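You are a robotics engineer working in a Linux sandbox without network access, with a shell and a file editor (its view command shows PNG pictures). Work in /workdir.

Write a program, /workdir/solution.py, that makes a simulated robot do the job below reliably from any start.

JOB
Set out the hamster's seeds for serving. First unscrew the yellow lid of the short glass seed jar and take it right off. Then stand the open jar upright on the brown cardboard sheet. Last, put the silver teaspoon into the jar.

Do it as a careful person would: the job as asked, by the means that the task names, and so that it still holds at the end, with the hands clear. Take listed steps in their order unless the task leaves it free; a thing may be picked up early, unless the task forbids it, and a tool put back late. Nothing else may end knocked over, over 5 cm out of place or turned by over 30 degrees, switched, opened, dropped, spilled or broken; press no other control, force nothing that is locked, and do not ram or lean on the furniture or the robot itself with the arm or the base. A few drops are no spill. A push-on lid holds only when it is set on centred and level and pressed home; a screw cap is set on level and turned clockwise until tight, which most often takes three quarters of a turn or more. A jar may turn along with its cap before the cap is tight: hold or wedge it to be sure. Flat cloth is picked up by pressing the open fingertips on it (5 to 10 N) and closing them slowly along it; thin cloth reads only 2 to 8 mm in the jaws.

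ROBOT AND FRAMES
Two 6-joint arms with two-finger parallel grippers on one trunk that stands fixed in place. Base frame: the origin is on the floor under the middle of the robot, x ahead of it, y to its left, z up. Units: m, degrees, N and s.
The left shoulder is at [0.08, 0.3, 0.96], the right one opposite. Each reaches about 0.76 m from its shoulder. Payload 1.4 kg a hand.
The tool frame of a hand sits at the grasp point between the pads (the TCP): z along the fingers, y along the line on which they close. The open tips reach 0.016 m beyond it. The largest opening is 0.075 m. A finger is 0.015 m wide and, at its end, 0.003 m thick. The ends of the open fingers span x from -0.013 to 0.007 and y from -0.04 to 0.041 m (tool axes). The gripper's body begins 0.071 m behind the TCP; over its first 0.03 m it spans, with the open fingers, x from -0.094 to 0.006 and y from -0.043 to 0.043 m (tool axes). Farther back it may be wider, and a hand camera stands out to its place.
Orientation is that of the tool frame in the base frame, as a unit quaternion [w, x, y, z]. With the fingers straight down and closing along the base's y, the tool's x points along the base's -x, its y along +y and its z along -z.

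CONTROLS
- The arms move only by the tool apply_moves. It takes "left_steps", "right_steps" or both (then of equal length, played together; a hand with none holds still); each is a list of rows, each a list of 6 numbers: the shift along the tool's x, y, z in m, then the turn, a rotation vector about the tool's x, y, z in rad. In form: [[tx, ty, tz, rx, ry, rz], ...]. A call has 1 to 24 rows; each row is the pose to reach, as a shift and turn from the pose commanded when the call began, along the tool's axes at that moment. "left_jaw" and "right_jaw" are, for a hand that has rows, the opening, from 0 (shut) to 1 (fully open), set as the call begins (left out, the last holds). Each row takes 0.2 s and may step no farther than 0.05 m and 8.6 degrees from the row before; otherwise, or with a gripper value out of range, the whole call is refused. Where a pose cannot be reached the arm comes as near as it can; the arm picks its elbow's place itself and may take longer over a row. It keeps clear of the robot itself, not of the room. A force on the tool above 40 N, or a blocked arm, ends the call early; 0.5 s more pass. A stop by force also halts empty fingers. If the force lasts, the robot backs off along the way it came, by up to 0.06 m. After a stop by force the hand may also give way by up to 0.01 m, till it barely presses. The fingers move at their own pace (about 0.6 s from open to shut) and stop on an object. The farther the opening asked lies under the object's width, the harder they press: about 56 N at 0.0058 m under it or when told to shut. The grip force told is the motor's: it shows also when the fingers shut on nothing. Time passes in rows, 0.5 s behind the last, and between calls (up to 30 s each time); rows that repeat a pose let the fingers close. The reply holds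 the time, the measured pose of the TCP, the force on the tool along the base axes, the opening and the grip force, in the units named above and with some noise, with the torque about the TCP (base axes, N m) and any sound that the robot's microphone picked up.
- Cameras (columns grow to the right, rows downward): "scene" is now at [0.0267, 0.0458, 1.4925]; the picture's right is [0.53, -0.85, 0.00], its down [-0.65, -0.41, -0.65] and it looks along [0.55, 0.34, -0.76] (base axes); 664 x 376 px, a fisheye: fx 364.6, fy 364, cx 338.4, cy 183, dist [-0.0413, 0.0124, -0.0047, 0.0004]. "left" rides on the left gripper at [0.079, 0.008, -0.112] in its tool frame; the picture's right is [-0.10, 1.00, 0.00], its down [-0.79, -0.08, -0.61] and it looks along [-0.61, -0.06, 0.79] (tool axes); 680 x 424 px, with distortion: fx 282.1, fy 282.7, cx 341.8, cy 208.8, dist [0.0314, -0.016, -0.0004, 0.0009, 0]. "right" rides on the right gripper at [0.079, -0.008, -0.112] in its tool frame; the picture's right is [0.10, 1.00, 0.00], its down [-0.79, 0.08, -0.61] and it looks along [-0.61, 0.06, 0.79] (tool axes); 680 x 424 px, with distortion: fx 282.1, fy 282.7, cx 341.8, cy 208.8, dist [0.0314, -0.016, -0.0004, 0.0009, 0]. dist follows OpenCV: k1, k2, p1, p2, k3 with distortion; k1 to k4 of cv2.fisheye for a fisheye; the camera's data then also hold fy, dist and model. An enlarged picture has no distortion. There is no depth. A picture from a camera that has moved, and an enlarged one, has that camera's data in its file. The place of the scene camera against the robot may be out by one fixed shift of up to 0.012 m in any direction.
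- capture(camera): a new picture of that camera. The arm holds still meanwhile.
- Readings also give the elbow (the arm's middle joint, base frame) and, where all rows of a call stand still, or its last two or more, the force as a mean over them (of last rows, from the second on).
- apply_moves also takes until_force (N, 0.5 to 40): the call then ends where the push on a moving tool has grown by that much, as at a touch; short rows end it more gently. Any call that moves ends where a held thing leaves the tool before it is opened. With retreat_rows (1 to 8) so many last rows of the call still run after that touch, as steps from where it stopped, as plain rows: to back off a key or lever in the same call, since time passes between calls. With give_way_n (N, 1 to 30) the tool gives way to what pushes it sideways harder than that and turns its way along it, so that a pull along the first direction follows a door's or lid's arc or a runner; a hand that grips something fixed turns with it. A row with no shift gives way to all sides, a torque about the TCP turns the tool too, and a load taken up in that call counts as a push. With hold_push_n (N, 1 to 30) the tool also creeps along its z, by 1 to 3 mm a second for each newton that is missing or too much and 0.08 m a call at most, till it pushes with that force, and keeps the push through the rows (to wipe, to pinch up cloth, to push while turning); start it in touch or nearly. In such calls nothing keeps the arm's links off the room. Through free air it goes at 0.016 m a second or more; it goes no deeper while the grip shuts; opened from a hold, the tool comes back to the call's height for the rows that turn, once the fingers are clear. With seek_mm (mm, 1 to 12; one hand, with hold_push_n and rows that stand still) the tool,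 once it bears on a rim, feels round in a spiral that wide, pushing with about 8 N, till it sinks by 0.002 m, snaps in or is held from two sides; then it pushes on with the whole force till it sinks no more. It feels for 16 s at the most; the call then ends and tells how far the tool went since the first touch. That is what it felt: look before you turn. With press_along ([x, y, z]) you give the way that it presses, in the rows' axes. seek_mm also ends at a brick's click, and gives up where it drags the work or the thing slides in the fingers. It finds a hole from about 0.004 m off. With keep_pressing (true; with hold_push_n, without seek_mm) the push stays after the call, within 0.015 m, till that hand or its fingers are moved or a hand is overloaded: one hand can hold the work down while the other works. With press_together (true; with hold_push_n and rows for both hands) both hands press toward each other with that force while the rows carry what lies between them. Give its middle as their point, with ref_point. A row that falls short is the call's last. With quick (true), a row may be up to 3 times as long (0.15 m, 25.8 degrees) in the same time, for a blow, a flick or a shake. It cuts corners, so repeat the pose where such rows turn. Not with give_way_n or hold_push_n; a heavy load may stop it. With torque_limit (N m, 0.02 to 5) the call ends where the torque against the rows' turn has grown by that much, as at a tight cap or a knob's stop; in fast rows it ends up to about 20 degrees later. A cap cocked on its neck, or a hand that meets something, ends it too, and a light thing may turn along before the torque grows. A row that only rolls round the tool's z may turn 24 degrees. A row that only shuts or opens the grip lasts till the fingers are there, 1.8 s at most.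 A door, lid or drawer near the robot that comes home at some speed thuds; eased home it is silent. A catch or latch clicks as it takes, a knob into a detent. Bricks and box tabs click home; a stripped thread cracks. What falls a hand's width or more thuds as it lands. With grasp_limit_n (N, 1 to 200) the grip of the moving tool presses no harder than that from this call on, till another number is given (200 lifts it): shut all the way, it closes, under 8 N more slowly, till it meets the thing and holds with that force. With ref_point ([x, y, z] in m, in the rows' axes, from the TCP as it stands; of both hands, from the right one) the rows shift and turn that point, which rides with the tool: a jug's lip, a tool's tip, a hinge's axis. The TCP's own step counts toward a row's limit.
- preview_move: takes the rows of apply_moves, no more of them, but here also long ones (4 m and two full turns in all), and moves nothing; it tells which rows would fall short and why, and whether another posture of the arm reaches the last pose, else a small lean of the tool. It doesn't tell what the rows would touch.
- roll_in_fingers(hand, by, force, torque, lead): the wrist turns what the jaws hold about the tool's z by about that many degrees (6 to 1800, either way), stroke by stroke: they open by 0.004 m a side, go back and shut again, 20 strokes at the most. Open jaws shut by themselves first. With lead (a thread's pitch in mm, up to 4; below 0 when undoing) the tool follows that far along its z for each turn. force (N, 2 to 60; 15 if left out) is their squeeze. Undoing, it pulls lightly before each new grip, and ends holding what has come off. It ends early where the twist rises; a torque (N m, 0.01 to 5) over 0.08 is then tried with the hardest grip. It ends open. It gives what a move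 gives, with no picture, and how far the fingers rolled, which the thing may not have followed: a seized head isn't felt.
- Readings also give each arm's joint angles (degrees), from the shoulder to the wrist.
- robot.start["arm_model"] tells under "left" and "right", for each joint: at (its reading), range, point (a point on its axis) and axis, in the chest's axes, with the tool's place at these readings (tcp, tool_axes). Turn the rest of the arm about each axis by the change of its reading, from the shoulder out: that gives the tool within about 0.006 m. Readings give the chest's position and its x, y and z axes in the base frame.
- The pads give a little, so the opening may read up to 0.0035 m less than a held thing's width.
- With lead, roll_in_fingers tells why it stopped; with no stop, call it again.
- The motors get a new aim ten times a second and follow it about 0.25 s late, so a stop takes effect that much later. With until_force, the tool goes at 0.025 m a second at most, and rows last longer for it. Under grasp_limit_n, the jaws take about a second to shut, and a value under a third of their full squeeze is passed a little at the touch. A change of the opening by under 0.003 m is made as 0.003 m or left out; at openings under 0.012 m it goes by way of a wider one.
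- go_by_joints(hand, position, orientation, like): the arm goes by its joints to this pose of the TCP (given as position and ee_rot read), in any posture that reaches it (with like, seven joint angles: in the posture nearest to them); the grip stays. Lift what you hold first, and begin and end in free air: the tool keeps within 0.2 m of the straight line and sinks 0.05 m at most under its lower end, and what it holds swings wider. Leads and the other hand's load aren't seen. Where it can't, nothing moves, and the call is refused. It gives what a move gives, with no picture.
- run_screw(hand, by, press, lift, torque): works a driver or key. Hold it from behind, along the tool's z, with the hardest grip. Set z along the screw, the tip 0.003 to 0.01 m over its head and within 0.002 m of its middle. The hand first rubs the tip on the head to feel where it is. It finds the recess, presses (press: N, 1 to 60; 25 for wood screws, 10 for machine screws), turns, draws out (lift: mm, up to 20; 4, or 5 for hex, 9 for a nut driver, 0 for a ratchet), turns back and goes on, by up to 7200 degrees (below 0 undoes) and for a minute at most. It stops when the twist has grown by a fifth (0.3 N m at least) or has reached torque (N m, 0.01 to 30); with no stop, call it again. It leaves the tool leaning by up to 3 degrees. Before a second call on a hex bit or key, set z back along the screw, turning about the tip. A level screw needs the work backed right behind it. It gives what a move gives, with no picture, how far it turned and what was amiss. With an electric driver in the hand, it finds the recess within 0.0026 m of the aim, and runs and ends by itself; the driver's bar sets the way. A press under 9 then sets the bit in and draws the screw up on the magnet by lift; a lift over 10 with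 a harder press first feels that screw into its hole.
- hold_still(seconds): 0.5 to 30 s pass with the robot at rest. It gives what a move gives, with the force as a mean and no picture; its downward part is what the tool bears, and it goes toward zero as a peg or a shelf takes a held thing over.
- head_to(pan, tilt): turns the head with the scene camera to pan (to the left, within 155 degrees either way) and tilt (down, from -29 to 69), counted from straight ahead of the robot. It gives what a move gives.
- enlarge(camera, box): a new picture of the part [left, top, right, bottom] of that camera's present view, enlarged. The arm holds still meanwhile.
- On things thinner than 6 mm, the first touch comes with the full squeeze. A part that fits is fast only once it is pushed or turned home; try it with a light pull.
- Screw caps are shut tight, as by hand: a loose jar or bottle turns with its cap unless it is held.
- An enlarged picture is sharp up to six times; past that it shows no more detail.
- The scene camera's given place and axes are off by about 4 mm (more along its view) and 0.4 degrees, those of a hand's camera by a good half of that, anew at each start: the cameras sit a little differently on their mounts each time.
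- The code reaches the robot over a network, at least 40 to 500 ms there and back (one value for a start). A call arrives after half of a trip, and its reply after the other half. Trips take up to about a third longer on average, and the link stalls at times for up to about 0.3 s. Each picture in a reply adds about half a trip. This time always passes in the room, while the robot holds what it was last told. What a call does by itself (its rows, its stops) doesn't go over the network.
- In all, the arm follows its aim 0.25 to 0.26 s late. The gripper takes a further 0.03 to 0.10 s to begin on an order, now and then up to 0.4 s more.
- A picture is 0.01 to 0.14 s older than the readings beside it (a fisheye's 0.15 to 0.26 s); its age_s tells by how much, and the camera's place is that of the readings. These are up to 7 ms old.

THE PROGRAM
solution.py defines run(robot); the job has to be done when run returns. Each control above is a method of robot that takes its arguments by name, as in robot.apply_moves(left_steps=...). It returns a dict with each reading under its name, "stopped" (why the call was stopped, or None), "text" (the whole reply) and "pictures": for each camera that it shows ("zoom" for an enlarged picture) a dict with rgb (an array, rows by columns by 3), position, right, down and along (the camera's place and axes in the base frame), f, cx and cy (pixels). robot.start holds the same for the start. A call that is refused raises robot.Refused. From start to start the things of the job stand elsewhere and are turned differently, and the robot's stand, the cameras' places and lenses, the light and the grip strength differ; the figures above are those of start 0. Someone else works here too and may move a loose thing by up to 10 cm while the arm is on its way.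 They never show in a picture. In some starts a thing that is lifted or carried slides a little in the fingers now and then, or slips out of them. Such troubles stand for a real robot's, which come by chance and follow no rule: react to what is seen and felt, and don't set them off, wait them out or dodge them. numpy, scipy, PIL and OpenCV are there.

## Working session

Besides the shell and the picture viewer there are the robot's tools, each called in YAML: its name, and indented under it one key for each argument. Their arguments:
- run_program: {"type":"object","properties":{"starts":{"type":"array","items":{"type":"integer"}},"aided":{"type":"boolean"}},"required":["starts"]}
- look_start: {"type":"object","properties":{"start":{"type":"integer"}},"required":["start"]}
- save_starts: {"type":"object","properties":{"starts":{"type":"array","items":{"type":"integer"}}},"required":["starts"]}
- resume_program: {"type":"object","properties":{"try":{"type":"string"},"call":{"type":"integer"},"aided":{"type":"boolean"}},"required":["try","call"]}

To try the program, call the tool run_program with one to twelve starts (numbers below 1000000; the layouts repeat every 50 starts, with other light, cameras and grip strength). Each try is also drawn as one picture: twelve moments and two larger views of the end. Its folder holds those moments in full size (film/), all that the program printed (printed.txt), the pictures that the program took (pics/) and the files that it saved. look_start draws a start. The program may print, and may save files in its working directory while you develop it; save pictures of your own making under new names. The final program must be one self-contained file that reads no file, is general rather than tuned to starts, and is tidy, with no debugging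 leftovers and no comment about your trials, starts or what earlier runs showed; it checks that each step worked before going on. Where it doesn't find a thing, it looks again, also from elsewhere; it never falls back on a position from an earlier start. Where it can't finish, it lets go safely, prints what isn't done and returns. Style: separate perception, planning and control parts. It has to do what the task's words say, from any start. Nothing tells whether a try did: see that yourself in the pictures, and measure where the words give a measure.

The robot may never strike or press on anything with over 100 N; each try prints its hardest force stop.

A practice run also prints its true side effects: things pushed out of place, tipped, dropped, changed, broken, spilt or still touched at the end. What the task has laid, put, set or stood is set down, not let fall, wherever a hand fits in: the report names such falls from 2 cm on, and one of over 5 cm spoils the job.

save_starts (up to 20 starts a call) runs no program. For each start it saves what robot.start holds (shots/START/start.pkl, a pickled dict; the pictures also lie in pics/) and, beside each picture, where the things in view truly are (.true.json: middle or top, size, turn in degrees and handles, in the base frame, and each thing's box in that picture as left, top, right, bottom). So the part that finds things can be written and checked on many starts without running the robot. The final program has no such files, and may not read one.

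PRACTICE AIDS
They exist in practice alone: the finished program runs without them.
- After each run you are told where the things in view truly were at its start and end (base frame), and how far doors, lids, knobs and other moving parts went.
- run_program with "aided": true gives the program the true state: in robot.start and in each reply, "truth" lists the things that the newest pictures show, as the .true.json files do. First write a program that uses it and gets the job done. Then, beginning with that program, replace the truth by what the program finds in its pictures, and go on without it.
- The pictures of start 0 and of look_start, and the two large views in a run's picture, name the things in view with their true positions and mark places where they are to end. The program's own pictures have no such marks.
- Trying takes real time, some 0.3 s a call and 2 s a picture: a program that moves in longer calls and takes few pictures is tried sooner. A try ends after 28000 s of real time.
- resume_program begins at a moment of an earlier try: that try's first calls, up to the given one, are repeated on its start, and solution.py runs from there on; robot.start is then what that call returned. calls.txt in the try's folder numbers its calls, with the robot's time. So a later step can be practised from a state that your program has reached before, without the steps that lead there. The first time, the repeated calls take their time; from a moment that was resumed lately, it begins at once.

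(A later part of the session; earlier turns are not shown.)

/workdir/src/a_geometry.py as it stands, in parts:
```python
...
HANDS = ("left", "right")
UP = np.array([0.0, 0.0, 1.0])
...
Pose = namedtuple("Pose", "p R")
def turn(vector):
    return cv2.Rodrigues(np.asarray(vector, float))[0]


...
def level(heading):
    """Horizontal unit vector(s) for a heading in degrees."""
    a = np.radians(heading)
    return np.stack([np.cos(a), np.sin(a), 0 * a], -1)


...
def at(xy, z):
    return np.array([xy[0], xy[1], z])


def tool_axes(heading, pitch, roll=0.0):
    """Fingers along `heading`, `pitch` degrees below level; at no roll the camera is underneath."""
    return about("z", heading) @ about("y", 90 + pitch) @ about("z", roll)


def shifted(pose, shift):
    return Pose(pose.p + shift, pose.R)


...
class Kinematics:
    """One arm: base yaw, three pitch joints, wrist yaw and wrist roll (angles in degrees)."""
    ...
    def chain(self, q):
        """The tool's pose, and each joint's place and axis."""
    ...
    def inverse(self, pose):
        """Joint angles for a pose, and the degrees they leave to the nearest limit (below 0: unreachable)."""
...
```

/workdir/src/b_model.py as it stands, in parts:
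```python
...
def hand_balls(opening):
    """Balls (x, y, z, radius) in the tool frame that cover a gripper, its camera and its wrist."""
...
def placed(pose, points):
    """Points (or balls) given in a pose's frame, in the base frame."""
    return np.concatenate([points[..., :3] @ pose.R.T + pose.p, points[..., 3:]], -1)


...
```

```bash
cd /workdir && ls runs/007_start12 | head -60; wc runs/007_start12/log.txt; cut -c1-260 runs/007_start12/log.txt | head -110
```

```text
calls.txt
film
film.png
log.txt
pics
printed.txt
solution.py
v003_wide.jpg
v004_all.jpg
v005_jar.jpg
v007_r_over.jpg
v009_r_stand.jpg
v011_r_stand.jpg
v020_r_at.jpg
v030_r_left.jpg
v031_moved.jpg
v033_r_high.jpg
v035_r_stand.jpg
v037_r_stand.jpg
v045_r_at.jpg
v047_held.jpg
v049_l_over.jpg
v051_l_stand.jpg
v053_l_stand.jpg
v056_l_at.jpg
v058_both.jpg
v069_rolled.jpg
v094_rolled.jpg
v116_rolled.jpg
v143_rolled.jpg
v167_end.jpg
  181  3072 20568 runs/007_start12/log.txt
  #1 1.8s  left=6 p[298.7 399.8 929.9] h0 F[4 0 0] Tz0.02 w74.9/0 jar[574 -46 799]y-92t0 lid[574 -46 844]y-92t0  
  #2 3.1s head_to pan=5 tilt=57 p[ 394.3 -299.2  879.5] h1 F[ 0 -1  0] Tz0.02 w74.9/0 jar[574 -46 799]y-92t0 lid[574 -46 844]y-92t0  
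look wide 1.0 [0.95, 1.0, 1.0] jar [ 0.5676 -0.0534] None
look all 2.8 [0.95, 1.0, 1.0] jar [ 0.5658 -0.0535] None
look jar 1.7 [0.73, None, None] jar [ 0.5644 -0.0538] None
  #6 6.3s  right=10 p[490.2 -92.6 979.6] h26 F[-4 -2 -1] Tz-0.01 w74.9/0 jar[574 -46 799]y-92t0 lid[574 -46 844]y-92t0  
look r_over 2.9 [0.78, 1.0, None] jar [ 0.5684 -0.0487] [ 3.9  3.1 -9.5]
  #8 8.7s  right=8 p[508.3 -78.2 853. ] h26 F[0 0 2] Tz0.02 w74.9/0 jar[574 -46 799]y-92t0 lid[574 -46 844]y-92t0  
look r_stand 1.4 [0.82, 1.0, None] jar [ 0.57   -0.0465] [ 1.6  2.4 -0.1]
  #10 10.0s  right=3 p[527.6 -67.2 824. ] h26 F[-6 -3  2] Tz0.02 w74.9/0 jar[574 -46 799]y-92t0 lid[574 -46 844]y-92t0  
look r_stand 0.6 [0.77, None, None] jar [ 0.5699 -0.0464] [ 0.2 -0.3 -0.6]
  #12 11.1s  right=2 p[530.5 -66.  828.2] h26 F[-1 -2 -2] Tz0.07 w74.9/0 jar[574 -46 799]y-92t0 lid[574 -46 844]y-92t0  
  #13 12.1s  right=2 p[530.  -64.5 829.5] h26 F[ 0 -1  0] Tz0.05 w74.9/0 jar[574 -46 799]y-92t0 lid[574 -46 844]y-92t0  
  #14 13.0s  right=2 p[530.2 -66.3 831.7] h26 F[ 3  2 -2] Tz-0.03 w74.9/0 jar[574 -46 799]y-92t0 lid[574 -46 844]y-92t0  
  #15 15.0s  right=7 p[570.  -46.2 809.4] h26 F[-5 -3  2] Tz0.0 w74.9/0 jar[574 -46 799]y-92t0 lid[574 -46 844]y-92t0  
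  #16 16.1s  right=2 p[566.7 -48.2 801.5] h26 F[-4 -3  2] Tz0.09 w74.9/0 jar[574 -46 799]y-92t0 lid[574 -46 844]y-92t0  
  #17 17.1s  right=2 p[568.1 -48.9 802.8] h26 F[2 1 0] Tz0.0 w74.9/0 jar[574 -46 799]y-92t0 lid[574 -46 844]y-92t0  
  #18 18.1s  right=2 p[565.5 -47.2 801.2] h26 F[ 0 -1 -1] Tz0.0 w74.9/0 jar[574 -46 799]y-92t0 lid[574 -46 844]y-92t0  
  #19 19.0s  right=2 p[566.1 -48.2 801.3] h26 F[ 0  0 -1] Tz0.04 w74.9/0 jar[574 -46 799]y-92t0 lid[574 -46 844]y-92t0  
look r_at 0.0 [0.07, None, None] jar [ 0.5699 -0.0464] [0. 0. 0.]
  #21 20.7s  right=2 right_jaw=0.0 gl=30 p[565.9 -47.7 801.4] h26 F[ 0 -1  0] Tz0.02 w65.5/28 jar[575 -48 799]y-92t0 lid[575 -48 844]y-92t0  
  #22 22.3s  right=5 p[561.8 -51.7 803.1] h26 F[0 0 0] Tz0.0 w65.5/28 jar[570 -51 800]y-92t2 lid[571 -50 845]y-92t2  
  #23 23.6s  right=3 p[562.9 -49.7 811.4] h26 F[ 3  1 -5] Tz0.0 w65.5/28 jar[571 -50 808]y-92t1 lid[572 -50 853]y-92t1  
  #24 24.5s  right=2 p[564.4 -49.7 815.6] h26 F[ 2  0 -5] Tz0.02 w65.5/28 jar[572 -49 812]y-92t1 lid[573 -49 857]y-92t1  
  #25 26.9s  right=9 p[454.2 -92.3 811.6] h30 F[ 3  2 -3] Tz-0.07 w65.5/28 jar[462 -93 807]y-88t1 lid[463 -93 852]y-88t1  
  #26 28.5s  right=5 p[458.8 -88.6 802.7] h30 F[-4 -1  2] Tz-0.05 w65.5/28 jar[467 -89 799]y-87t1 lid[466 -89 844]y-87t1  
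  #27 29.8s  right=4 p[460.2 -88.8 802.7] h30 F[-4 -2  2] Tz0.02 w65.5/28 jar[468 -89 799]y-88t1 lid[467 -89 844]y-88t1  
  #28 31.0s  right=2 right_jaw=1.0 gl=200.0 p[463.3 -86.9 805.8] h30 F[-2 -1  1] Tz0.02 w74.9/0 jar[469 -89 799]y-88t0 lid[469 -89 844]y-88t0  
  #29 32.6s  right=5 p[ 415.4 -114.8  846. ] h30 F[ 4  2 -4] Tz-0.09 w74.9/0 jar[469 -89 799]y-88t0 lid[469 -89 844]y-88t0  
look r_left 1.4 [0.95, None, 1.0] jar [ 0.4649 -0.0903] [-0.1 -5.1  0.7]
look moved 1.2 [0.75, None, 1.0] jar [ 0.4652 -0.0898] None
  #32 35.3s  right=9 p[ 431.4 -168.7  890.6] h68 F[-3  1  3] Tz0.0 w74.9/0 jar[469 -89 799]y-88t0 lid[469 -89 844]y-88t0  
look r_high 2.2 [0.64, None, None] jar [ 0.4655 -0.0902] [ 4.1 -0.1  0.1]
  #34 37.4s  right=7 p[ 437.5 -169.4  776.2] h68 F[-1 -1  3] Tz0.04 w74.9/0 jar[469 -89 799]y-88t0 lid[469 -89 844]y-88t0  
look r_stand 1.1 [0.62, None, None] jar [ 0.4656 -0.0898] [ 0.4  1.5 -0.3]
  #36 38.8s  right=3 p[ 449.6 -141.   774.3] h68 F[-2 -1  4] Tz0.05 w74.9/0 jar[469 -89 799]y-88t0 lid[469 -89 844]y-88t0  
look r_stand 0.7 [0.59, None, None] jar [ 0.4658 -0.0895] [-0.1  0.9  0.1]
  #38 40.0s  right=2 p[ 448.  -139.9  776.3] h68 F[ 0 -1  2] Tz-0.01 w74.9/0 jar[469 -89 799]y-88t0 lid[469 -89 844]y-88t0  
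  #39 40.9s  right=2 p[ 445.7 -139.1  774.7] h68 F[0 0 0] Tz0.04 w74.9/0 jar[469 -89 799]y-88t0 lid[469 -89 844]y-88t0  
  #40 42.7s  right=6 p[464.  -92.4 772.5] h68 F[-2 -1  3] Tz0.04 w74.9/0 jar[469 -89 799]y-88t0 lid[469 -89 844]y-88t0  
  #41 43.6s  right=2 p[462.4 -94.2 771.3] h68 F[ 1  1 -2] Tz0.03 w74.9/0 jar[469 -89 799]y-88t0 lid[469 -89 844]y-88t0  
  #42 44.6s  right=2 p[464.3 -94.5 771. ] h68 F[ 0  1 -6] Tz-0.03 w74.9/0 jar[469 -89 799]y-88t0 lid[469 -89 844]y-88t0  
  #43 45.6s  right=2 p[461.2 -93.1 772.4] h68 F[ 2  0 -4] Tz0.04 w74.9/0 jar[469 -89 799]y-88t0 lid[469 -89 844]y-88t0  
  #44 46.5s  right=2 p[466.  -92.6 775.3] h68 F[-1 -1  3] Tz-0.01 w74.9/0 jar[469 -89 799]y-88t0 lid[469 -89 844]y-88t0  
look r_at 0.0 [0.12, None, None] jar [ 0.4658 -0.0895] [0. 0. 0.]
  #46 48.3s  right=2 right_jaw=0.0 gl=200 p[466.  -92.6 775.4] h68 F[-1 -1  4] Tz-0.02 w64.7/57 jar[471 -89 799]y-88t0 lid[471 -89 844]y-88t0  
look held 0.7 [0.74, None, 1.0] jar [ 0.4674 -0.0903] None
  #48 51.7s  left=13 p[325.   49.4 919.2] h-45 F[-2  2 -1] Tz-0.01 w74.9/0 jar[471 -89 799]y-88t0 lid[471 -89 844]y-88t0  
look l_over 1.5 [0.96, None, 1.0] jar [ 0.4682 -0.0913] [ 0.1  3.1 -8.6]
  #50 54.2s  left=8 p[441.3 -22.3 890.9] h-71 F[1 0 1] Tz-0.03 w74.9/0 jar[471 -89 799]y-88t0 lid[471 -89 844]y-88t0  
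look l_stand 0.9 [0.59, None, None] jar [ 0.4685 -0.0913] [2.2 1.9 0.9]
  #52 55.5s  left=3 p[455.6 -49.6 875.5] h-70 F[-2  2  2] Tz-0.03 w74.9/0 jar[471 -89 799]y-88t0 lid[471 -89 844]y-88t0  
look l_stand 2.3 [0.7, None, None] jar [ 0.4677 -0.0911] [-2.  -1.5  0.6]
  #54 57.7s  left=7 p[469.7 -90.  850.4] h-70 F[-4  3  1] Tz-0.05 w74.9/0 jar[471 -89 799]y-88t0 lid[471 -89 844]y-88t0  
  #55 58.8s  left=2 p[466.3 -87.5 845.5] h-70 F[-4  3  1] Tz0.06 w74.9/0 jar[471 -89 799]y-88t0 lid[471 -89 844]y-88t0  
look l_at 1.2 [0.84, None, None] jar [ 0.4682 -0.0917] [ 0.4 -0.1  0.8]
left hand would fall short: row 17, 18, 19, 20 (row 17: the arm would meet the other arm; short by 0.0 m and 4.0 degrees; no clear posture reaches the last pose from here; it does with the tool turned by [-7.0, -3.0, -13.0] degrees about the base axes)
left hand would fall short: row 13, 14 (row 13: joint 4 at its end (1 is at the shoulder); short by 0.009 m and 3.0 degrees; no clear posture reaches the last pose from here; it does with the tool turned by [10.0, -11.0, 0.0] degrees about the base axes)
  #57 61.1s  left=7 p[470.3 -91.8 849.5] h-100 F[-7  3  0] Tz0.06 w74.9/0 jar[471 -89 799]y-88t0 lid[471 -89 844]y-88t0  
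look both 0.0 [None, None, None] jar [ 0.4682 -0.0917] None
  #59 62.2s  left=2 p[469.3 -90.4 848.5] h-100 F[ 0 -1  1] Tz0.0 w74.9/0 jar[471 -89 799]y-88t0 lid[471 -89 844]y-88t0  
  #60 63.2s  left=2 p[467.8 -88.6 845.1] h-100 F[ 2 -2  0] Tz-0.06 w74.9/0 jar[471 -89 799]y-88t0 lid[471 -89 844]y-88t0  
  #61 64.3s  left=2 left_jaw=0.0 gl=200 p[468.9 -87.7 844.6] h-100 F[ 2  0 -1] Tz-0.13 w55.1/57 jar[470 -88 799]y-87t0 lid[469 -88 844]y-87t0  
  #62 65.5s  left=3 p[464.9 -88.4 844.9] h-92 F[ 8 -2 -2] Tz-0.55 w55.1/57 jar[467 -87 799]y-86t0 lid[467 -87 844]y-79t0  
      holder [ 0.464  -0.0924  0.7749] [0.1, -0.04, 0.46]
  #63 66.8s  left=4 p[466.1 -88.7 843.8] h-80 F[ 3 -1  0] Tz-0.35 w55.1/57 jar[467 -87 799]y-87t0 lid[468 -87 844]y-67t0  
      holder [ 0.4639 -0.0924  0.7748] [-0.01, 0.16, 0.3]
  #64 68.0s  left=3 p[467.1 -89.  843.6] h-70 F[1 0 0] Tz-0.14 w55.1/57 jar[468 -87 799]y-87t0 lid[468 -87 844]y-57t0  
      holder [ 0.4643 -0.0926  0.7748] [-0.17, 0.24, 0.12]
  #65 69.2s  left=3 p[467.2 -89.  843.2] h-59 F[ 4 -2 -2] Tz-0.15 w55.1/57 jar[468 -87 799]y-87t0 lid[468 -87 845]y-46t0  
      holder [ 0.4646 -0.0927  0.775 ] [-0.02, 0.06, 0.09]
  #66 70.3s  left=3 p[466.8 -89.1 843.2] h-49 F[ 4 -2 -3] Tz-0.12 w55.1/57 jar[468 -87 799]y-87t0 lid[468 -87 845]y-36t0  
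      holder [ 0.4646 -0.0926  0.7751] [-0.15, 0.1, 0.06]
  #67 71.5s  left=3 p[466.2 -88.3 843.3] h-39 F[ 2  0 -3] Tz-0.11 w55.1/57 jar[467 -86 799]y-86t1 lid[467 -86 845]y-26t1  
      holder [ 0.4641 -0.0919  0.775 ] [-0.11, 0.03, 0.04]
look rolled 0.0 [None, None, None] jar [ 0.4682 -0.0917] None
  #70 73.3s  left=5 p[463.4 -85.3 844.7] h-39 F[ 2 -2 -7] Tz-0.06 w55.1/56 jar[463 -82 800]y-85t1 lid[464 -83 845]y-26t1  
RISE 0.0013941793579627104 0.00038221393658433023
  #71 74.8s  left=5 p[464.7 -86.  842.8] h-39 F[-1  0  2] Tz-0.01 w55.1/57 jar[465 -83 799]y-86t0 lid[466 -83 845]y-26t0  
  #72 76.2s  left=2 left_jaw=0.93 gl=200.0 p[466.6 -87.8 845.9] h-39 F[-1  1  2] Tz-0.03 w70.2/0 jar[465 -84 799]y-86t0 lid[466 -84 845]y-26t0  
  #73 79.4s  left=13 p[470.6 -92.6 852.3] h-100 F[-9  4  0] Tz0.09 w70.2/0 jar[466 -84 799]y-86t0 lid[466 -84 845]y-26t0  
  #74 80.3s  left=2 p[469.7 -90.1 848.4] h-100 F[-3  0  1] Tz0.0 w70.2/0 jar[466 -84 799]y-86t0 lid[466 -84 845]y-26t0  
  #75 81.3s  left=2 p[468.8 -88.6 846.3] h-100 F[-4  1  1] Tz0.03 w70.2/0 jar[466 -84 799]y-86t0 lid[466 -84 845]y-26t0  
  #76 83.0s  left=2 left_jaw=0.0 gl=200 p[466.5 -87.7 844.9] h-100 F[-6  3  1] Tz0.03 w54.1/57 jar[467 -84 799]y-87t0 lid[467 -84 845]y-26t0  
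  #77 85.9s  left=12 p[467.7 -88.8 843.4] h-40 F[ 2  0 -1] Tz-0.12 w54.1/57 jar[466 -84 799]y-86t1 lid[466 -83 846]y35t1  
  #78 87.5s  left=5 p[466.2 -87.  844.5] h-40 F[ 3 -3 -6] Tz0.04 w54.1/57 jar[463 -82 800]y-85t0 lid[463 -82 846]y35t0  
RISE 0.0010648695954562637 0.00015999382498355086
  #79 89.1s  left=5 p[466.5 -87.2 842.2] h-40 F[0 1 5] Tz0.02 w54.1/56 jar[464 -82 799]y-85t0 lid[464 -82 845]y35t0  
  #80 90.7s  left=2 left_jaw=0.93 gl=200.0 p[466.8 -86.9 843.1] h-40 F[ 0 -1  1] Tz0.04 w69.9/0 jar[464 -82 799]y-86t0 lid[464 -82 845]y35t0  
  #81 93.6s  left=12 p[467.6 -89.2 842.8] h-100 F[-7  2  1] Tz0.04 w69.9/0 jar[464 -83 799]y-86t0 lid[464 -82 845]y35t0  
  #82 94.6s  left=2 p[469.8 -89.3 848.4] h-100 F[ 3 -1  0] Tz0.02 w69.9/0 jar[464 -83 799]y-86t0 lid[464 -82 845]y35t0  
  #83 95.5s  left=2 p[467.2 -87.9 842.2] h-100 F[ 3 -1 -1] Tz-0.06 w69.9/0 jar[464 -83 799]y-86t0 lid[464 -82 845]y35t0  
  #84 96.5s  left=2 p[469.3 -89.1 846. ] h-100 F[-2  0 -1] Tz-0.03 w69.9/0 jar[464 -83 799]y-86t0 lid[464 -82 845]y35t0  
  #85 98.2s  left=2 left_jaw=0.0 gl=200 p[466.6 -88.6 845.7] h-100 F[ 1 -1  0] Tz-0.07 w53.8/57 jar[467 -84 799]y-86t0 lid[467 -84 845]y34t0  
  #86 101.1s  left=12 p[469.  -88.9 843.6] h-40 F[2 0 0] Tz-0.13 w53.8/57 jar[466 -84 799]y-86t1 lid[466 -83 846]y95t1  
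  #87 102.7s  left=5 p[467.6 -87.6 844.4] h-40 F[ 0  2 -4] Tz0.0 w53.8/56 jar[464 -82 800]y-85t0 lid[464 -82 847]y95t0  
RISE 0.0007387334735347029 0.000237940879502907
  #88 104.3s  left=5 p[468.  -87.9 842.9] h-40 F[1 0 3] Tz-0.08 w53.8/57 jar[465 -83 799]y-86t1 lid[465 -82 846]y95t1  
  #89 105.4s  left=2 left_jaw=0.93 gl=200.0 p[467.9 -88.1 842.9] h-40 F[1 1 2] Tz-0.04 w69.7/0 jar[466 -83 799]y-86t0 lid[466 -83 846]y96t0  
  #90 108.4s  left=12 p[469.4 -89.5 845.6] h-100 F[-10   3   1] Tz0.05 w69.7/0 jar[466 -83 799]y-86t0 lid[466 -83 846]y96t0  
  #91 110.1s  left=2 left_jaw=0.0 gl=200 p[467.1 -89.4 845.6] h-100 F[-6  2  1] Tz0.11 w54.3/57 jar[468 -84 799]y-87t0 lid[468 -84 846]y95t0  
  #92 113.0s  left=12 p[469.5 -89.  844. ] h-40 F[ 1  0 -2] Tz-0.09 w54.3/57 jar[467 -83 800]y-86t1 lid[466 -82 847]y156t2  
look rolled 0.0 [None, None, None] jar [ 0.4682 -0.0917] None
  #95 114.8s  left=5 p[467.5 -86.8 844.8] h-40 F[ 1 -2 -5] Tz-0.01 w54.3/57 jar[463 -81 800]y-85t0 lid[464 -81 847]y156t0  
RISE 0.0007485763635247666 0.00018246696281509767
  #96 116.4s  left=5 p[468.3 -86.2 843.2] h-40 F[0 0 4] Tz-0.04 w54.3/57 jar[464 -81 799]y-85t1 lid[464 -81 847]y156t1  
  #97 117.6s  left=2 left_jaw=0.93 gl=200.0 p[467.7 -85.6 840.3] h-39 F[0 1 2] Tz-0.05 w70.2/0 jar[464 -81 799]y-85t1 lid[464 -81 847]y156t1  
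  #98 120.5s  left=12 p[468.3 -89.7 847.2] h-100 F[-5  2  1] Tz0.03 w70.2/0 jar[464 -81 799]y-85t1 lid[464 -81 847]y156t1  
  #99 122.2s  left=2 left_jaw=0.0 gl=200 p[464.7 -89.6 846.7] h-100 F[2 0 2] Tz-0.04 w53.6/57 jar[466 -83 799]y-86t1 lid[466 -82 847]y155t1  
  #100 125.2s  left=12 p[470.6 -89.6 846.2] h-39 F[ 4 -3 -4] Tz-0.06 w53.6/57 jar[466 -83 799]y-86t1 lid[465 -82 849]y-143t3  
```

```bash
cd /workdir && cut -c1-200 runs/007_start12/log.txt | sed -n '111,181p' | grep -v "left=2 p"
```

```text
  #101 126.7s  left=5 p[468.4 -87.1 854.6] h-39 F[ 0  0 -2] Tz-0.03 w53.6/58 jar[466 -83 799]y-86t1 lid[463 -79 857]y-143t2  
RISE 0.008441174120626171 -0.00010000000000021103
  #102 128.3s  left=5 p[471.8 -88.4 847.8] h-39 F[ 0 -1  3] Tz0.0 w53.6/56 jar[466 -83 799]y-86t1 lid[466 -81 851]y-142t4  
  #103 129.4s  left=2 left_jaw=0.93 gl=200.0 p[471.3 -85.9 844.1] h-38 F[ 2 -2  0] Tz0.03 w69.7/0 jar[466 -83 799]y-86t1 lid[466 -83 847]y-145t1  
  #104 132.6s  left=13 p[466.7 -88.6 842.3] h-100 F[-3  1  0] Tz0.05 w69.7/0 jar[466 -83 799]y-86t1 lid[466 -83 847]y-145t1  
  #106 135.2s  left=2 left_jaw=0.0 gl=200 p[467.1 -89.3 845.4] h-100 F[-5  2  0] Tz0.12 w53.8/57 jar[468 -84 799]y-87t1 lid[468 -84 847]y-146t1  
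  #107 138.2s  left=12 p[454.7 -94.9 843.7] h-48 F[0 4 3] Tz-1.94 w52.8/51 jar[446 -79 800]y-57t3 lid[445 -82 848]y-113t3  
  #108 139.8s  left=5 p[453.6 -89.9 844.6] h-47 F[ 2  2 -4] Tz-1.59 w52.8/52 jar[443 -74 800]y-57t4 lid[443 -78 848]y-113t4  
RISE 0.0009112755296106778 0.0003126247973922469
  #109 141.3s  left=5 p[453.1 -90.3 843.5] h-47 F[0 5 6] Tz-1.66 w52.8/52 jar[443 -75 800]y-57t4 lid[443 -78 848]y-113t4  
  #110 142.5s  left=2 left_jaw=0.93 gl=200.0 p[464.1 -86.5 847.5] h-41 F[-1  2  3] Tz-0.06 w69.7/0 jar[461 -80 800]y-63t3 lid[461 -82 848]y-120t3  
  #111 145.5s  left=12 p[468.  -91.4 845.8] h-99 F[-8  3  0] Tz0.06 w69.7/0 jar[463 -80 800]y-63t3 lid[462 -83 848]y-120t3  
  #113 148.1s  left=2 left_jaw=0.0 gl=200 p[464.8 -88.7 844.5] h-101 F[-6  1  0] Tz0.03 w53.8/56 jar[466 -81 800]y-64t3 lid[465 -84 848]y-121t3  
  #114 151.8s  left=13 p[458.  -98.4 842.2] h-48 F[1 4 1] Tz-1.88 w51.0/56 jar[442 -74 801]y-55t5 lid[441 -78 849]y-112t5  
look rolled 0.0 [None, None, None] jar [ 0.4682 -0.0917] None
  #117 153.6s  left=5 p[458.  -95.3 842.9] h-48 F[ 2  1 -4] Tz-1.66 w51.0/56 jar[440 -72 801]y-55t5 lid[440 -76 849]y-112t5  
RISE 0.0007372183714379199 0.0003837723026191009
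  #118 155.2s  left=5 p[457.2 -95.8 841.3] h-47 F[2 4 4] Tz-1.75 w51.0/56 jar[440 -72 801]y-55t5 lid[439 -76 849]y-112t5  
  #119 156.3s  left=2 left_jaw=0.93 gl=200.0 p[469.4 -89.2 842.5] h-40 F[-1  1  2] Tz-0.09 w69.9/0 jar[459 -77 801]y-62t4 lid[458 -81 849]y-119t4  
  #120 159.3s  left=12 p[465.9 -92.3 850.6] h-100 F[-6  2  1] Tz-0.01 w69.9/0 jar[461 -78 801]y-62t4 lid[460 -81 848]y-125t4  
  #125 164.8s  left=2 left_jaw=0.0 gl=200 p[465.8 -87.1 840.1] h-100 F[-2  0  1] Tz-0.04 w53.8/57 jar[467 -81 801]y-64t4 lid[466 -84 849]y-126t4  
  #126 167.8s  left=12 p[457.9 -96.  836.9] h-48 F[1 4 1] Tz-2.01 w52.0/48 jar[445 -75 801]y-56t6 lid[443 -79 849]y-112t6  
  #127 169.3s  left=5 p[458.6 -93.4 838.1] h-48 F[ 3  3 -4] Tz-1.69 w52.0/47 jar[443 -73 802]y-55t6 lid[442 -78 849]y-112t6  
RISE 0.0012264409328622827 0.0004984030390964289
  #128 170.9s  left=5 p[458.2 -94.7 836.5] h-48 F[0 4 3] Tz-1.75 w52.0/47 jar[444 -74 801]y-56t6 lid[442 -79 849]y-112t6  
  #129 172.0s  left=2 left_jaw=0.93 gl=200.0 p[473.1 -87.2 843.7] h-40 F[-2  1  3] Tz-0.07 w69.9/0 jar[461 -79 801]y-62t5 lid[459 -83 849]y-118t5  
  #130 175.0s  left=12 p[467.2 -90.9 846.4] h-99 F[-6  2  0] Tz0.03 w69.9/0 jar[462 -79 801]y-62t5 lid[460 -84 849]y-121t5  
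  #132 177.7s  left=2 left_jaw=0.0 gl=200 p[465.1 -88.5 845.4] h-100 F[-1 -1  1] Tz-0.01 w53.8/57 jar[467 -82 801]y-64t5 lid[465 -86 849]y-123t5  
  #133 180.8s  left=13 p[459.1 -99.9 841.7] h-49 F[0 5 1] Tz-1.99 w52.0/46 jar[445 -77 802]y-55t7 lid[443 -83 849]y-112t7  
  #134 182.4s  left=5 p[457.9 -96.4 841.9] h-48 F[ 2  3 -4] Tz-1.68 w52.0/45 jar[443 -74 802]y-55t7 lid[442 -80 849]y-111t7  
RISE 0.0002514355042033678 -0.00019270757228295743
  #135 184.0s  left=5 p[457.8 -96.5 840.8] h-48 F[0 5 6] Tz-1.83 w52.0/46 jar[443 -74 802]y-55t7 lid[442 -80 849]y-111t7  
  #136 185.1s  left=2 left_jaw=0.93 gl=200.0 p[469.8 -87.9 840.9] h-40 F[-3  2  2] Tz-0.09 w69.9/0 jar[460 -79 801]y-61t7 lid[458 -85 849]y-118t7  
  #137 188.1s  left=12 p[466.3 -94.4 853.1] h-100 F[-11   2   2] Tz0.09 w69.9/0 jar[462 -80 801]y-61t7 lid[460 -85 849]y-128t7  
  #140 191.7s  left=2 left_jaw=0.0 gl=200 p[464.5 -87.8 844.4] h-100 F[ 0 -2  3] Tz-0.01 w53.8/57 jar[467 -82 801]y-63t7 lid[465 -87 849]y-129t7  
  #141 194.7s  left=12 p[ 458.6 -100.9  841.2] h-50 F[-1  6  3] Tz-2.21 w52.8/52 jar[448 -82 802]y-54t10 lid[447 -90 850]y-111t10  
look rolled 0.0 [None, None, None] jar [ 0.4682 -0.0917] None
  #144 196.5s  left=5 p[457.6 -99.  841.8] h-50 F[ 1  3 -3] Tz-1.89 w52.8/51 jar[447 -80 802]y-54t10 lid[446 -88 850]y-111t10  
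RISE 0.0006369476437892985 0.00010756179509885389
  #145 198.1s  left=5 p[457.2 -99.3 840.5] h-50 F[-2  6  7] Tz-2.03 w52.8/51 jar[447 -80 802]y-54t10 lid[446 -88 850]y-111t9  
  #146 199.2s  left=2 left_jaw=0.93 gl=200.0 p[470.4 -90.1 837.2] h-40 F[-3  2  2] Tz-0.08 w69.7/0 jar[463 -83 802]y-60t9 lid[460 -90 849]y-117t9  
  #147 202.2s  left=12 p[470.3 -88.8 848.3] h-99 F[-6  2  0] Tz0.02 w69.7/0 jar[465 -82 802]y-61t8 lid[463 -88 849]y-121t7  
  #150 205.3s  left=2 left_jaw=0.0 gl=200 p[466.9 -88.1 845.1] h-100 F[ 1 -1  1] Tz-0.04 w54.1/57 jar[469 -84 802]y-62t7 lid[466 -90 849]y-122t7  
  #151 208.2s  left=12 p[ 452.9 -102.5  841.4] h-51 F[-2  4  0] Tz-1.75 w53.8/54 jar[444 -84 804]y-39t16 lid[445 -97 850]y-96t16  
  #152 209.8s  left=5 p[466.4 -95.9 850.8] h-42 F[ 1 -3 -5] Tz-0.12 w53.8/55 jar[459 -81 803]y-43t11 lid[458 -91 859]y-87t12  
RISE 0.009430000289411655 -0.0010943638526723642
  #153 211.4s  left=5 p[475.5 -92.5 850.2] h-40 F[-1  1  2] Tz-0.02 w53.8/54 jar[460 -81 802]y-44t11 lid[467 -87 859]y-85t11  
  #154 212.5s  left=2 left_jaw=0.93 gl=200.0 p[475.6 -92.3 850.1] h-40 F[-1  1  2] Tz-0.03 w69.7/0 jar[460 -81 802]y-44t11 lid[468 -85 854]y-83t23  
  #155 215.5s  left=12 p[470.6 -85.4 845.1] h-99 F[-6  2  1] Tz0.02 w69.7/0 jar[462 -82 802]y-45t10 lid[470 -85 854]y-84t23  
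  #158 219.4s  left=2 left_jaw=0.0 gl=200 p[467.  -88.5 845.9] h-101 F[1 2 0] Tz-0.08 w55.1/57 jar[466 -84 802]y-46t10 lid[467 -89 855]y-79t20  
  #159 222.6s  left=13 p[457.6 -95.  845.9] h-45 F[-4  4  0] Tz-0.87 w55.1/57 jar[457 -91 803]y-32t11 lid[456 -95 857]y-25t19  
  #160 224.2s  left=5 p[457.7 -93.5 847.1] h-44 F[ 1  0 -4] Tz-0.65 w55.1/57 jar[457 -90 803]y-32t11 lid[456 -94 857]y-24t18  
RISE 0.0012234312426500082 0.00010367622759643869
  #161 225.8s  left=5 p[457.6 -93.9 845.8] h-43 F[-3  3  5] Tz-0.68 w55.1/57 jar[458 -90 803]y-32t11 lid[456 -94 857]y-24t19  
  #162 226.9s  left=2 left_jaw=0.93 gl=200.0 p[465.8 -95.7 852.6] h-40 F[-2  3  4] Tz-0.09 w70.2/0 jar[461 -91 803]y-34t11 lid[460 -99 850]y-21t11  
  #163 229.9s  left=12 p[469.2 -91.3 847.2] h-99 F[-6  2  2] Tz0.03 w70.2/0 jar[463 -90 802]y-34t11 lid[461 -98 850]y-35t11  
  #164 231.8s  left=7 p[469.6 -91.  864. ] h-100 F[-1 -1 -2] Tz0.0 w70.2/0 jar[463 -90 802]y-34t11 lid[461 -99 850]y-36t11  
look end 0.1 [None, None, 0.8] jar [ 0.4682 -0.0917] None
```

View /workdir/runs/007_start12/film.png

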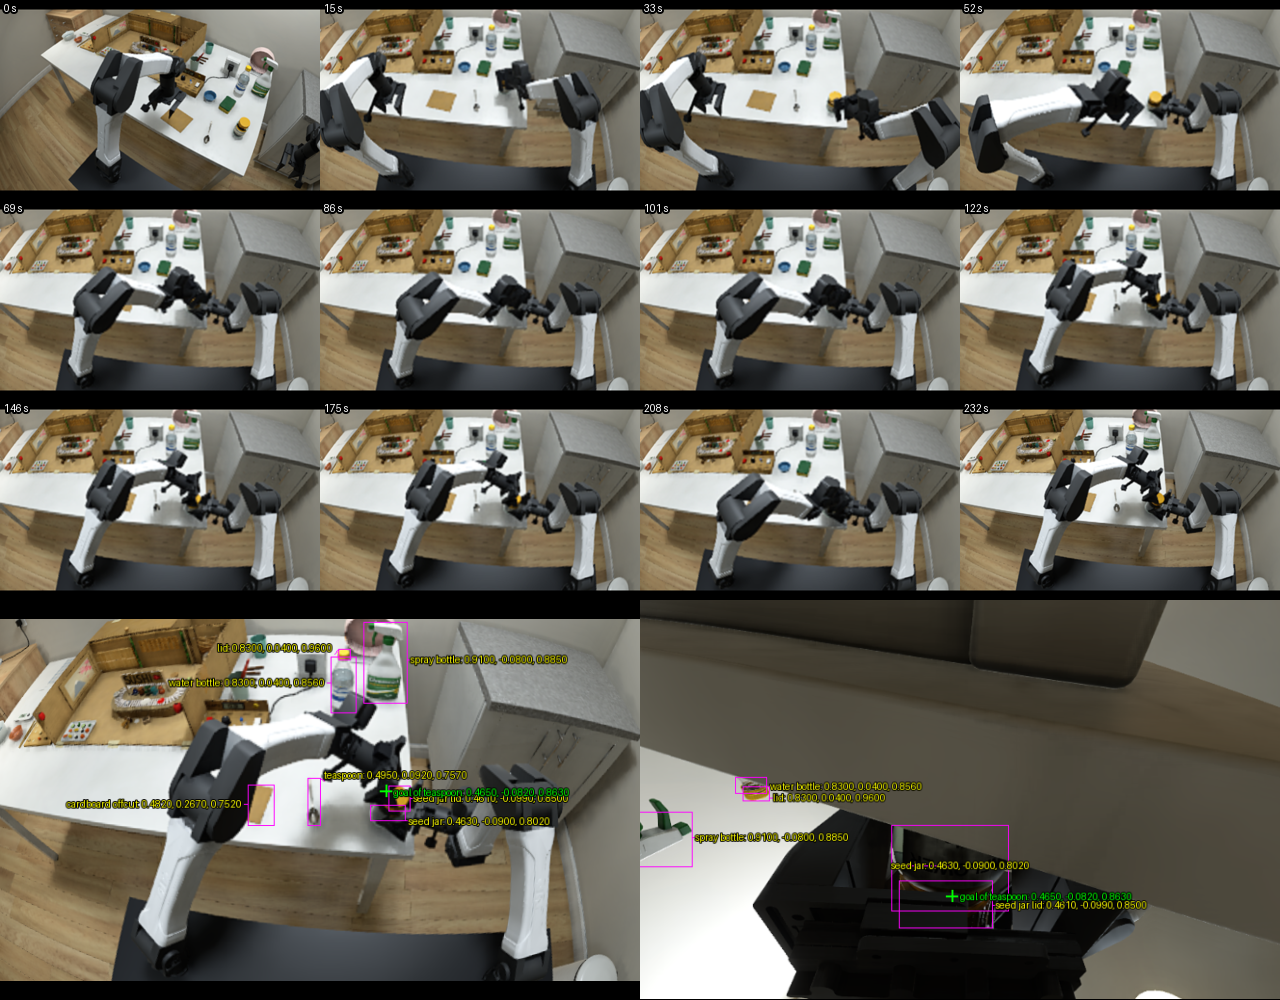

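```bash
cd /workdir && cat > dev/lay.py <<'E'
import pickle, json, glob, numpy as np
def truth(n):
    T={}
    for f in sorted(glob.glob(f'/workdir/shots/{n}/pics/*.true.json')):
        d=json.load(open(f))
        for t in (d if isinstance(d,list) else d.get('things',d.get('truth',[]))): T.setdefault(t['name'],t)
    return T
def start(n): return pickle.load(open(f'/workdir/shots/{n}/start.pkl','rb'))
E
cat tab.py | head -20; python3 - <<'E'
import sys; sys.path.insert(0,'dev')
from lay import *
for n in range(30):
    T=truth(n)
    g=lambda k:(np.round(T[k]['centre'][:2],3).tolist(),round(T[k].get('yaw',0))) if k in T else None
    print(n,g('water dish'),g('seed jar'),g('cardboard offcut'),g('teaspoon'))
print(T['teaspoon'])
E
ls runs/005_start14 | head -30
```

```text
import pickle, json, glob, numpy as np
from PIL import Image
ss=sorted(int(p.split('/')[1]) for p in glob.glob('shots/*/start.pkl'))
for s in ss:
    d=pickle.load(open(f'shots/{s}/start.pkl','rb'))
    T={}
    for c in ['scene','left','right']:
        for t in json.load(open(f'shots/{s}/pics/000_{c}.true.json'))['things']:
            T.setdefault(t['name'],t)
    f=lambda n:(f"{T[n]['centre']} {T[n].get('yaw')}" if n in T else None)
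    print(s,'jar',f('seed jar'),'card',f('cardboard offcut'),'spoon',f('teaspoon'),'dish',f('water dish'),d['head pan, tilt'], d['left_position'],d['right_position'])
    print('     ',[T[n]['size'] for n in ['seed jar','cardboard offcut','teaspoon','seed jar lid'] if n in T], [n for n in T if n not in ['seed jar','cardboard offcut','teaspoon','seed jar lid','water dish','sponge','lantern switch','speed dial','belt switch','lap reset button']])
for k in range(0,len(ss),9):
    W=Image.new('RGB',(664*3,376*3))
    for i,s in enumerate(ss[k:k+9]):
        d=pickle.load(open(f'shots/{s}/start.pkl','rb'))
        W.paste(Image.fromarray(d['pictures']['scene']['rgb']),(664*(i%3),376*(i//3)))
    W.save(f'/tmp/m{k//9}.png')
0 ([0.7, 0.18], -90) ([0.601, -0.068], -46) ([0.539, 0.235], 58) ([0.49, 0.062], 117)
1 ([0.7, 0.18], -90) ([0.437, -0.096], 16) ([0.481, 0.274], -9) ([0.538, -0.015], -172)
2 ([0.75, 0.13], -90) ([0.618, -0.142], -81) ([0.566, 0.234], -45) ([0.478, -0.008], 113)
3 ([0.7, 0.13], -90) ([0.588, -0.108], 161) ([0.487, 0.227], 118) ([0.475, 0.063], -135)
4 ([0.75, 0.18], -90) ([0.492, -0.077], 94) ([0.504, 0.111], 126) ([0.642, -0.047], -156)
5 ([0.7, 0.18], -90) ([0.473, -0.101], -133) ([0.536, 0.173], 19) ([0.542, 0.026], 8)
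6 ([0.75, 0.13], -90) ([0.62, -0.109], 13) ([0.508, 0.114], 104) ([0.5, -0.054], -59)
7 ([0.65, 0.13], -90) ([0.398, -0.063], 118) ([0.497, 0.162], 16) ([0.485, -0.071], -102)
8 ([0.75, 0.13], -90) ([0.655, -0.148], -116) ([0.56, 0.091], -141) ([0.519, -0.08], -45)
9 ([0.7, 0.13], -90) ([0.524, -0.132], 173) ([0.467, 0.171], 64) ([0.483, 0.02], -137)
10 ([0.7, 0.13], -90) ([0.617, -0.085], -78) ([0.455, 0.163], 20) ([0.408, -0.047], -99)
11 ([0.7, 0.18], -90) ([0.487, -0.029], -83) ([0.432, 0.252], -5) ([0.476, 0.056], 16)
12 ([0.7, 0.18], -90) ([0.574, -0.046], -92) ([0.482, 0.267], 82) ([0.495, 0.092], -169)
13 ([0.7, 0.08], -90) ([0.493, -0.2], 130) ([0.54, 0.168], -160) ([0.406, 0.018], -113)
14 ([0.65, 0.13], -90) ([0.537, -0.095], -6) ([0.459, 0.119], -30) ([0.431, -0.132], 63)
15 ([0.7, 0.08], -90) ([0.599, -0.177], 97) ([0.434, 0.099], 146) ([0.474, -0.098], -154)
16 ([0.65, 0.18], -90) ([0.551, -0.1], -124) ([0.491, 0.156], -7) ([0.471, -0.012], -6)
17 ([0.65, 0.08], -90) ([0.521, -0.203], -161) ([0.498, 0.196], -39) ([0.377, 0.02], 104)
18 ([0.7, 0.13], -90) ([0.586, -0.041], -92) ([0.472, 0.167], -172) ([0.474, -0.147], 67)
19 ([0.7, 0.13], -90) ([0.541, -0.115], 128) ([0.569, 0.222], -56) ([0.437, 0.055], -95)
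20 ([0.75, 0.18], -90) ([0.531, -0.108], 13) ([0.619, 0.277], 46) ([0.671, -0.064], -115)
21 ([0.7, 0.13], -90) ([0.601, -0.131], -111) ([0.553, 0.196], 98) ([0.545, 0.064], -15)
22 ([0.65, 0.08], -90) ([0.416, -0.164], -22) ([0.48, 0.15], 49) ([0.441, 0.02], 24)
23 ([0.7, 0.13], -90) ([0.467, -0.137], 81) ([0.524, 0.154], 166) ([0.428, -0.019], -178)
24 ([0.75, 0.13], -90) ([0.485, -0.148], 94) ([0.52, 0.17], 110) ([0.601, 0.01], 5)
25 ([0.7, 0.18], -90) ([0.42, -0.079], -150) ([0.563, 0.264], -107) ([0.561, 0.029], 83)
26 ([0.75, 0.13], -90) ([0.644, -0.083], 47) ([0.542, 0.144], 7) ([0.482, 0.007], -100)
27 ([0.65, 0.08], -90) ([0.529, -0.156], -55) ([0.5, 0.105], 18) ([0.396, -0.164], 68)
28 ([0.7, 0.18], -90) ([0.429, -0.106], 104) ([0.462, 0.215], 4) ([0.409, 0.061], -124)
29 ([0.65, 0.13], -90) ([0.435, -0.143], 69) ([0.389, 0.207], -171) ([0.372, 0.082], 135)
{'name': 'teaspoon', 'centre': [0.372, 0.082, 0.757], 'size': [0.14, 0.029, 0.014], 'yaw': 135.0, 'tilt': 0, 'foot_top_z': [0.75, 0.764], 'handles': [[0.386, 0.068, 0.757]], 'box': [53, 22, 98, 162]}
calls.txt
film
film.png
log.pkl
pics
printed.txt
solution.py
```

```bash
cd /workdir && cat > /tmp/spik.py <<'E'
import sys; sys.path.insert(0,'dev')
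from lay import *
exec(open('src/a_geometry.py').read()); exec(open('src/b_model.py').read())
s0=start(0); ch=np.array(s0['chest position'])
K={h:Kinematics(s0['arm_model'][h],ch) for h in HANDS}
print(K['left'].limits)
def low(P,w=.03):
    b=placed(P,hand_balls(w)); b=b[hand_balls(w)[:,2]<-.03]; return (b[:,2]-b[:,3]).min()
def okq(h,P,m=4):
    q,s=K[h].inverse(P); 
    if s<m: return False
    p=K[h].chain(q)[1]
    return not (p[4][0]<.22 and p[4][2]<.9)
for n in range(30):
    T=truth(n); sp=np.array(T['teaspoon']['centre']); yaw=T['teaspoon']['yaw']; sh=np.array(T['cardboard offcut']['centre'])
    out=[]
    for h in HANDS:
      for sense in (0,180):
        ok=[];ok2=[]
        for pitch in range(45,125,5):
            g=at(sp,.762)-.04*level(yaw)
            G=Pose(g,tool_axes(yaw+sense,pitch))
            if not(okq(h,G) and okq(h,shifted(G,.04*UP))) or low(G)<.755: continue
            ok.append(pitch)
            s=G.R.T@level(yaw)
            best=None
            for lean in (0,10,20,30):
                for az in range(0,360,30) if lean else [0]:
                    d=-np.cos(np.radians(lean))*UP+np.sin(np.radians(lean))*level(az)
                    R0=Rotation.align_vectors([d],[s])[0].as_matrix()
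                    for spin in range(0,360,15):
                        R=turn(d*np.radians(spin))@R0
                        if all(okq(h,Pose(at(sh,.754+z)-.11*d,R)) for z in(.04,.11)): best=lean;break
                    if best is not None: break
                if best is not None: break
            if best is not None: ok2.append((pitch,best))
        if ok: out.append(f"{h[0]}{sense}:{ok[0]}-{ok[-1]}"+(f" ins{min(ok2,key=lambda t:(t[1],abs(t[0]-70)))}" if ok2 else ''))
    print(n,np.round(sp[:2],2),int(yaw),out,flush=True)
E
time python3 /tmp/spik.py
```

```text
[[-148.  173.]
 [ -88.  118.]
 [   2.  175.]
 [ -88.   88.]
 [   2.  178.]
 [-118.  118.]]
0 [0.49 0.06] 117 ['l180:45-75 ins(70, 20)']
1 [ 0.54 -0.02] -172 ['l180:45-55', 'r180:45-60 ins(60, 0)']
2 [ 0.48 -0.01] 113 ['l180:45-70 ins(70, 20)', 'r0:45-105', 'r180:60-120 ins(70, 0)']
3 [0.48 0.06] -135 ['l0:70-120 ins(70, 0)', 'l180:45-100 ins(90, 0)', 'r180:45-60 ins(60, 10)']
4 [ 0.64 -0.05] -156 []
5 [0.54 0.03] 8 ['l0:45-80 ins(70, 0)', 'r0:45-70 ins(60, 20)']
6 [ 0.5  -0.05] -59 ['l0:45-75 ins(70, 0)', 'r0:50-120 ins(70, 10)', 'r180:45-115 ins(80, 0)']
7 [ 0.48 -0.07] -102 ['l0:45-65 ins(65, 0)', 'l180:95-120 ins(95, 0)', 'r180:45-85 ins(75, 0)']
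8 [ 0.52 -0.08] -45 ['l0:45-70 ins(70, 0)', 'r0:45-100 ins(70, 20)', 'r180:65-120 ins(75, 0)']
9 [0.48 0.02] -137 ['l0:75-120 ins(75, 0)', 'l180:45-85 ins(80, 10)', 'r180:45-65 ins(65, 10)']
10 [ 0.41 -0.05] -99 ['l0:45-100 ins(70, 0)', 'l180:105-120 ins(105, 0)', 'r180:45-95 ins(80, 0)']
11 [0.48 0.06] 16 ['l0:45-100 ins(70, 0)', 'r0:45-80 ins(55, 20)']
12 [0.5  0.09] -169 ['l180:45-80 ins(80, 10)', 'r180:45-50 ins(50, 10)']
13 [0.41 0.02] -113 ['l0:45-120 ins(70, 0)', 'l180:55-120 ins(90, 0)', 'r180:45-80 ins(70, 0)']
14 [ 0.43 -0.13] 63 ['r0:45-115 ins(60, 0)']
15 [ 0.47 -0.1 ] -154 ['r180:45-85 ins(85, 0)']
16 [ 0.47 -0.01] -6 ['l0:45-90 ins(70, 0)', 'r0:45-95 ins(65, 10)']
17 [0.38 0.02] 104 ['l180:45-95 ins(90, 0)', 'r0:45-115 ins(65, 20)', 'r180:85-120 ins(85, 0)']
18 [ 0.47 -0.15] 67 ['r0:45-110 ins(65, 10)']
19 [0.44 0.06] -95 ['l0:45-120 ins(70, 0)', 'l180:80-120 ins(90, 0)', 'r180:45-70 ins(70, 0)']
20 [ 0.67 -0.06] -115 []
21 [0.55 0.06] -15 ['l0:45-85 ins(70, 0)', 'r0:45-55 ins(55, 30)']
22 [0.44 0.02] 24 ['l0:45-110 ins(70, 0)', 'l180:80-120 ins(90, 0)', 'r0:45-95 ins(65, 10)']
23 [ 0.43 -0.02] -178 ['l180:45-80 ins(80, 10)', 'r180:45-85 ins(75, 0)']
24 [0.6  0.01] 5 ['l0:45-60 ins(60, 0)', 'r0:45-60 ins(60, 20)']
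25 [0.56 0.03] 83 ['r0:45-60']
26 [0.48 0.01] -100 ['l0:45-95 ins(70, 0)', 'l180:70-120 ins(90, 0)', 'r180:45-70 ins(70, 0)']
27 [ 0.4  -0.16] 68 ['l180:45-50', 'r0:45-120 ins(60, 0)', 'r180:115-120 ins(115, 0)']
28 [0.41 0.06] -124 ['l0:45-120 ins(70, 0)', 'l180:45-120 ins(90, 0)', 'r180:45-75 ins(70, 0)']
29 [0.37 0.08] 135 ['l180:45-100 ins(95, 0)', 'r0:45-120 ins(70, 10)', 'r180:45-120 ins(80, 0)']
real	0m22.:00s
user	0m22.783s
sys	0m0.095s
```

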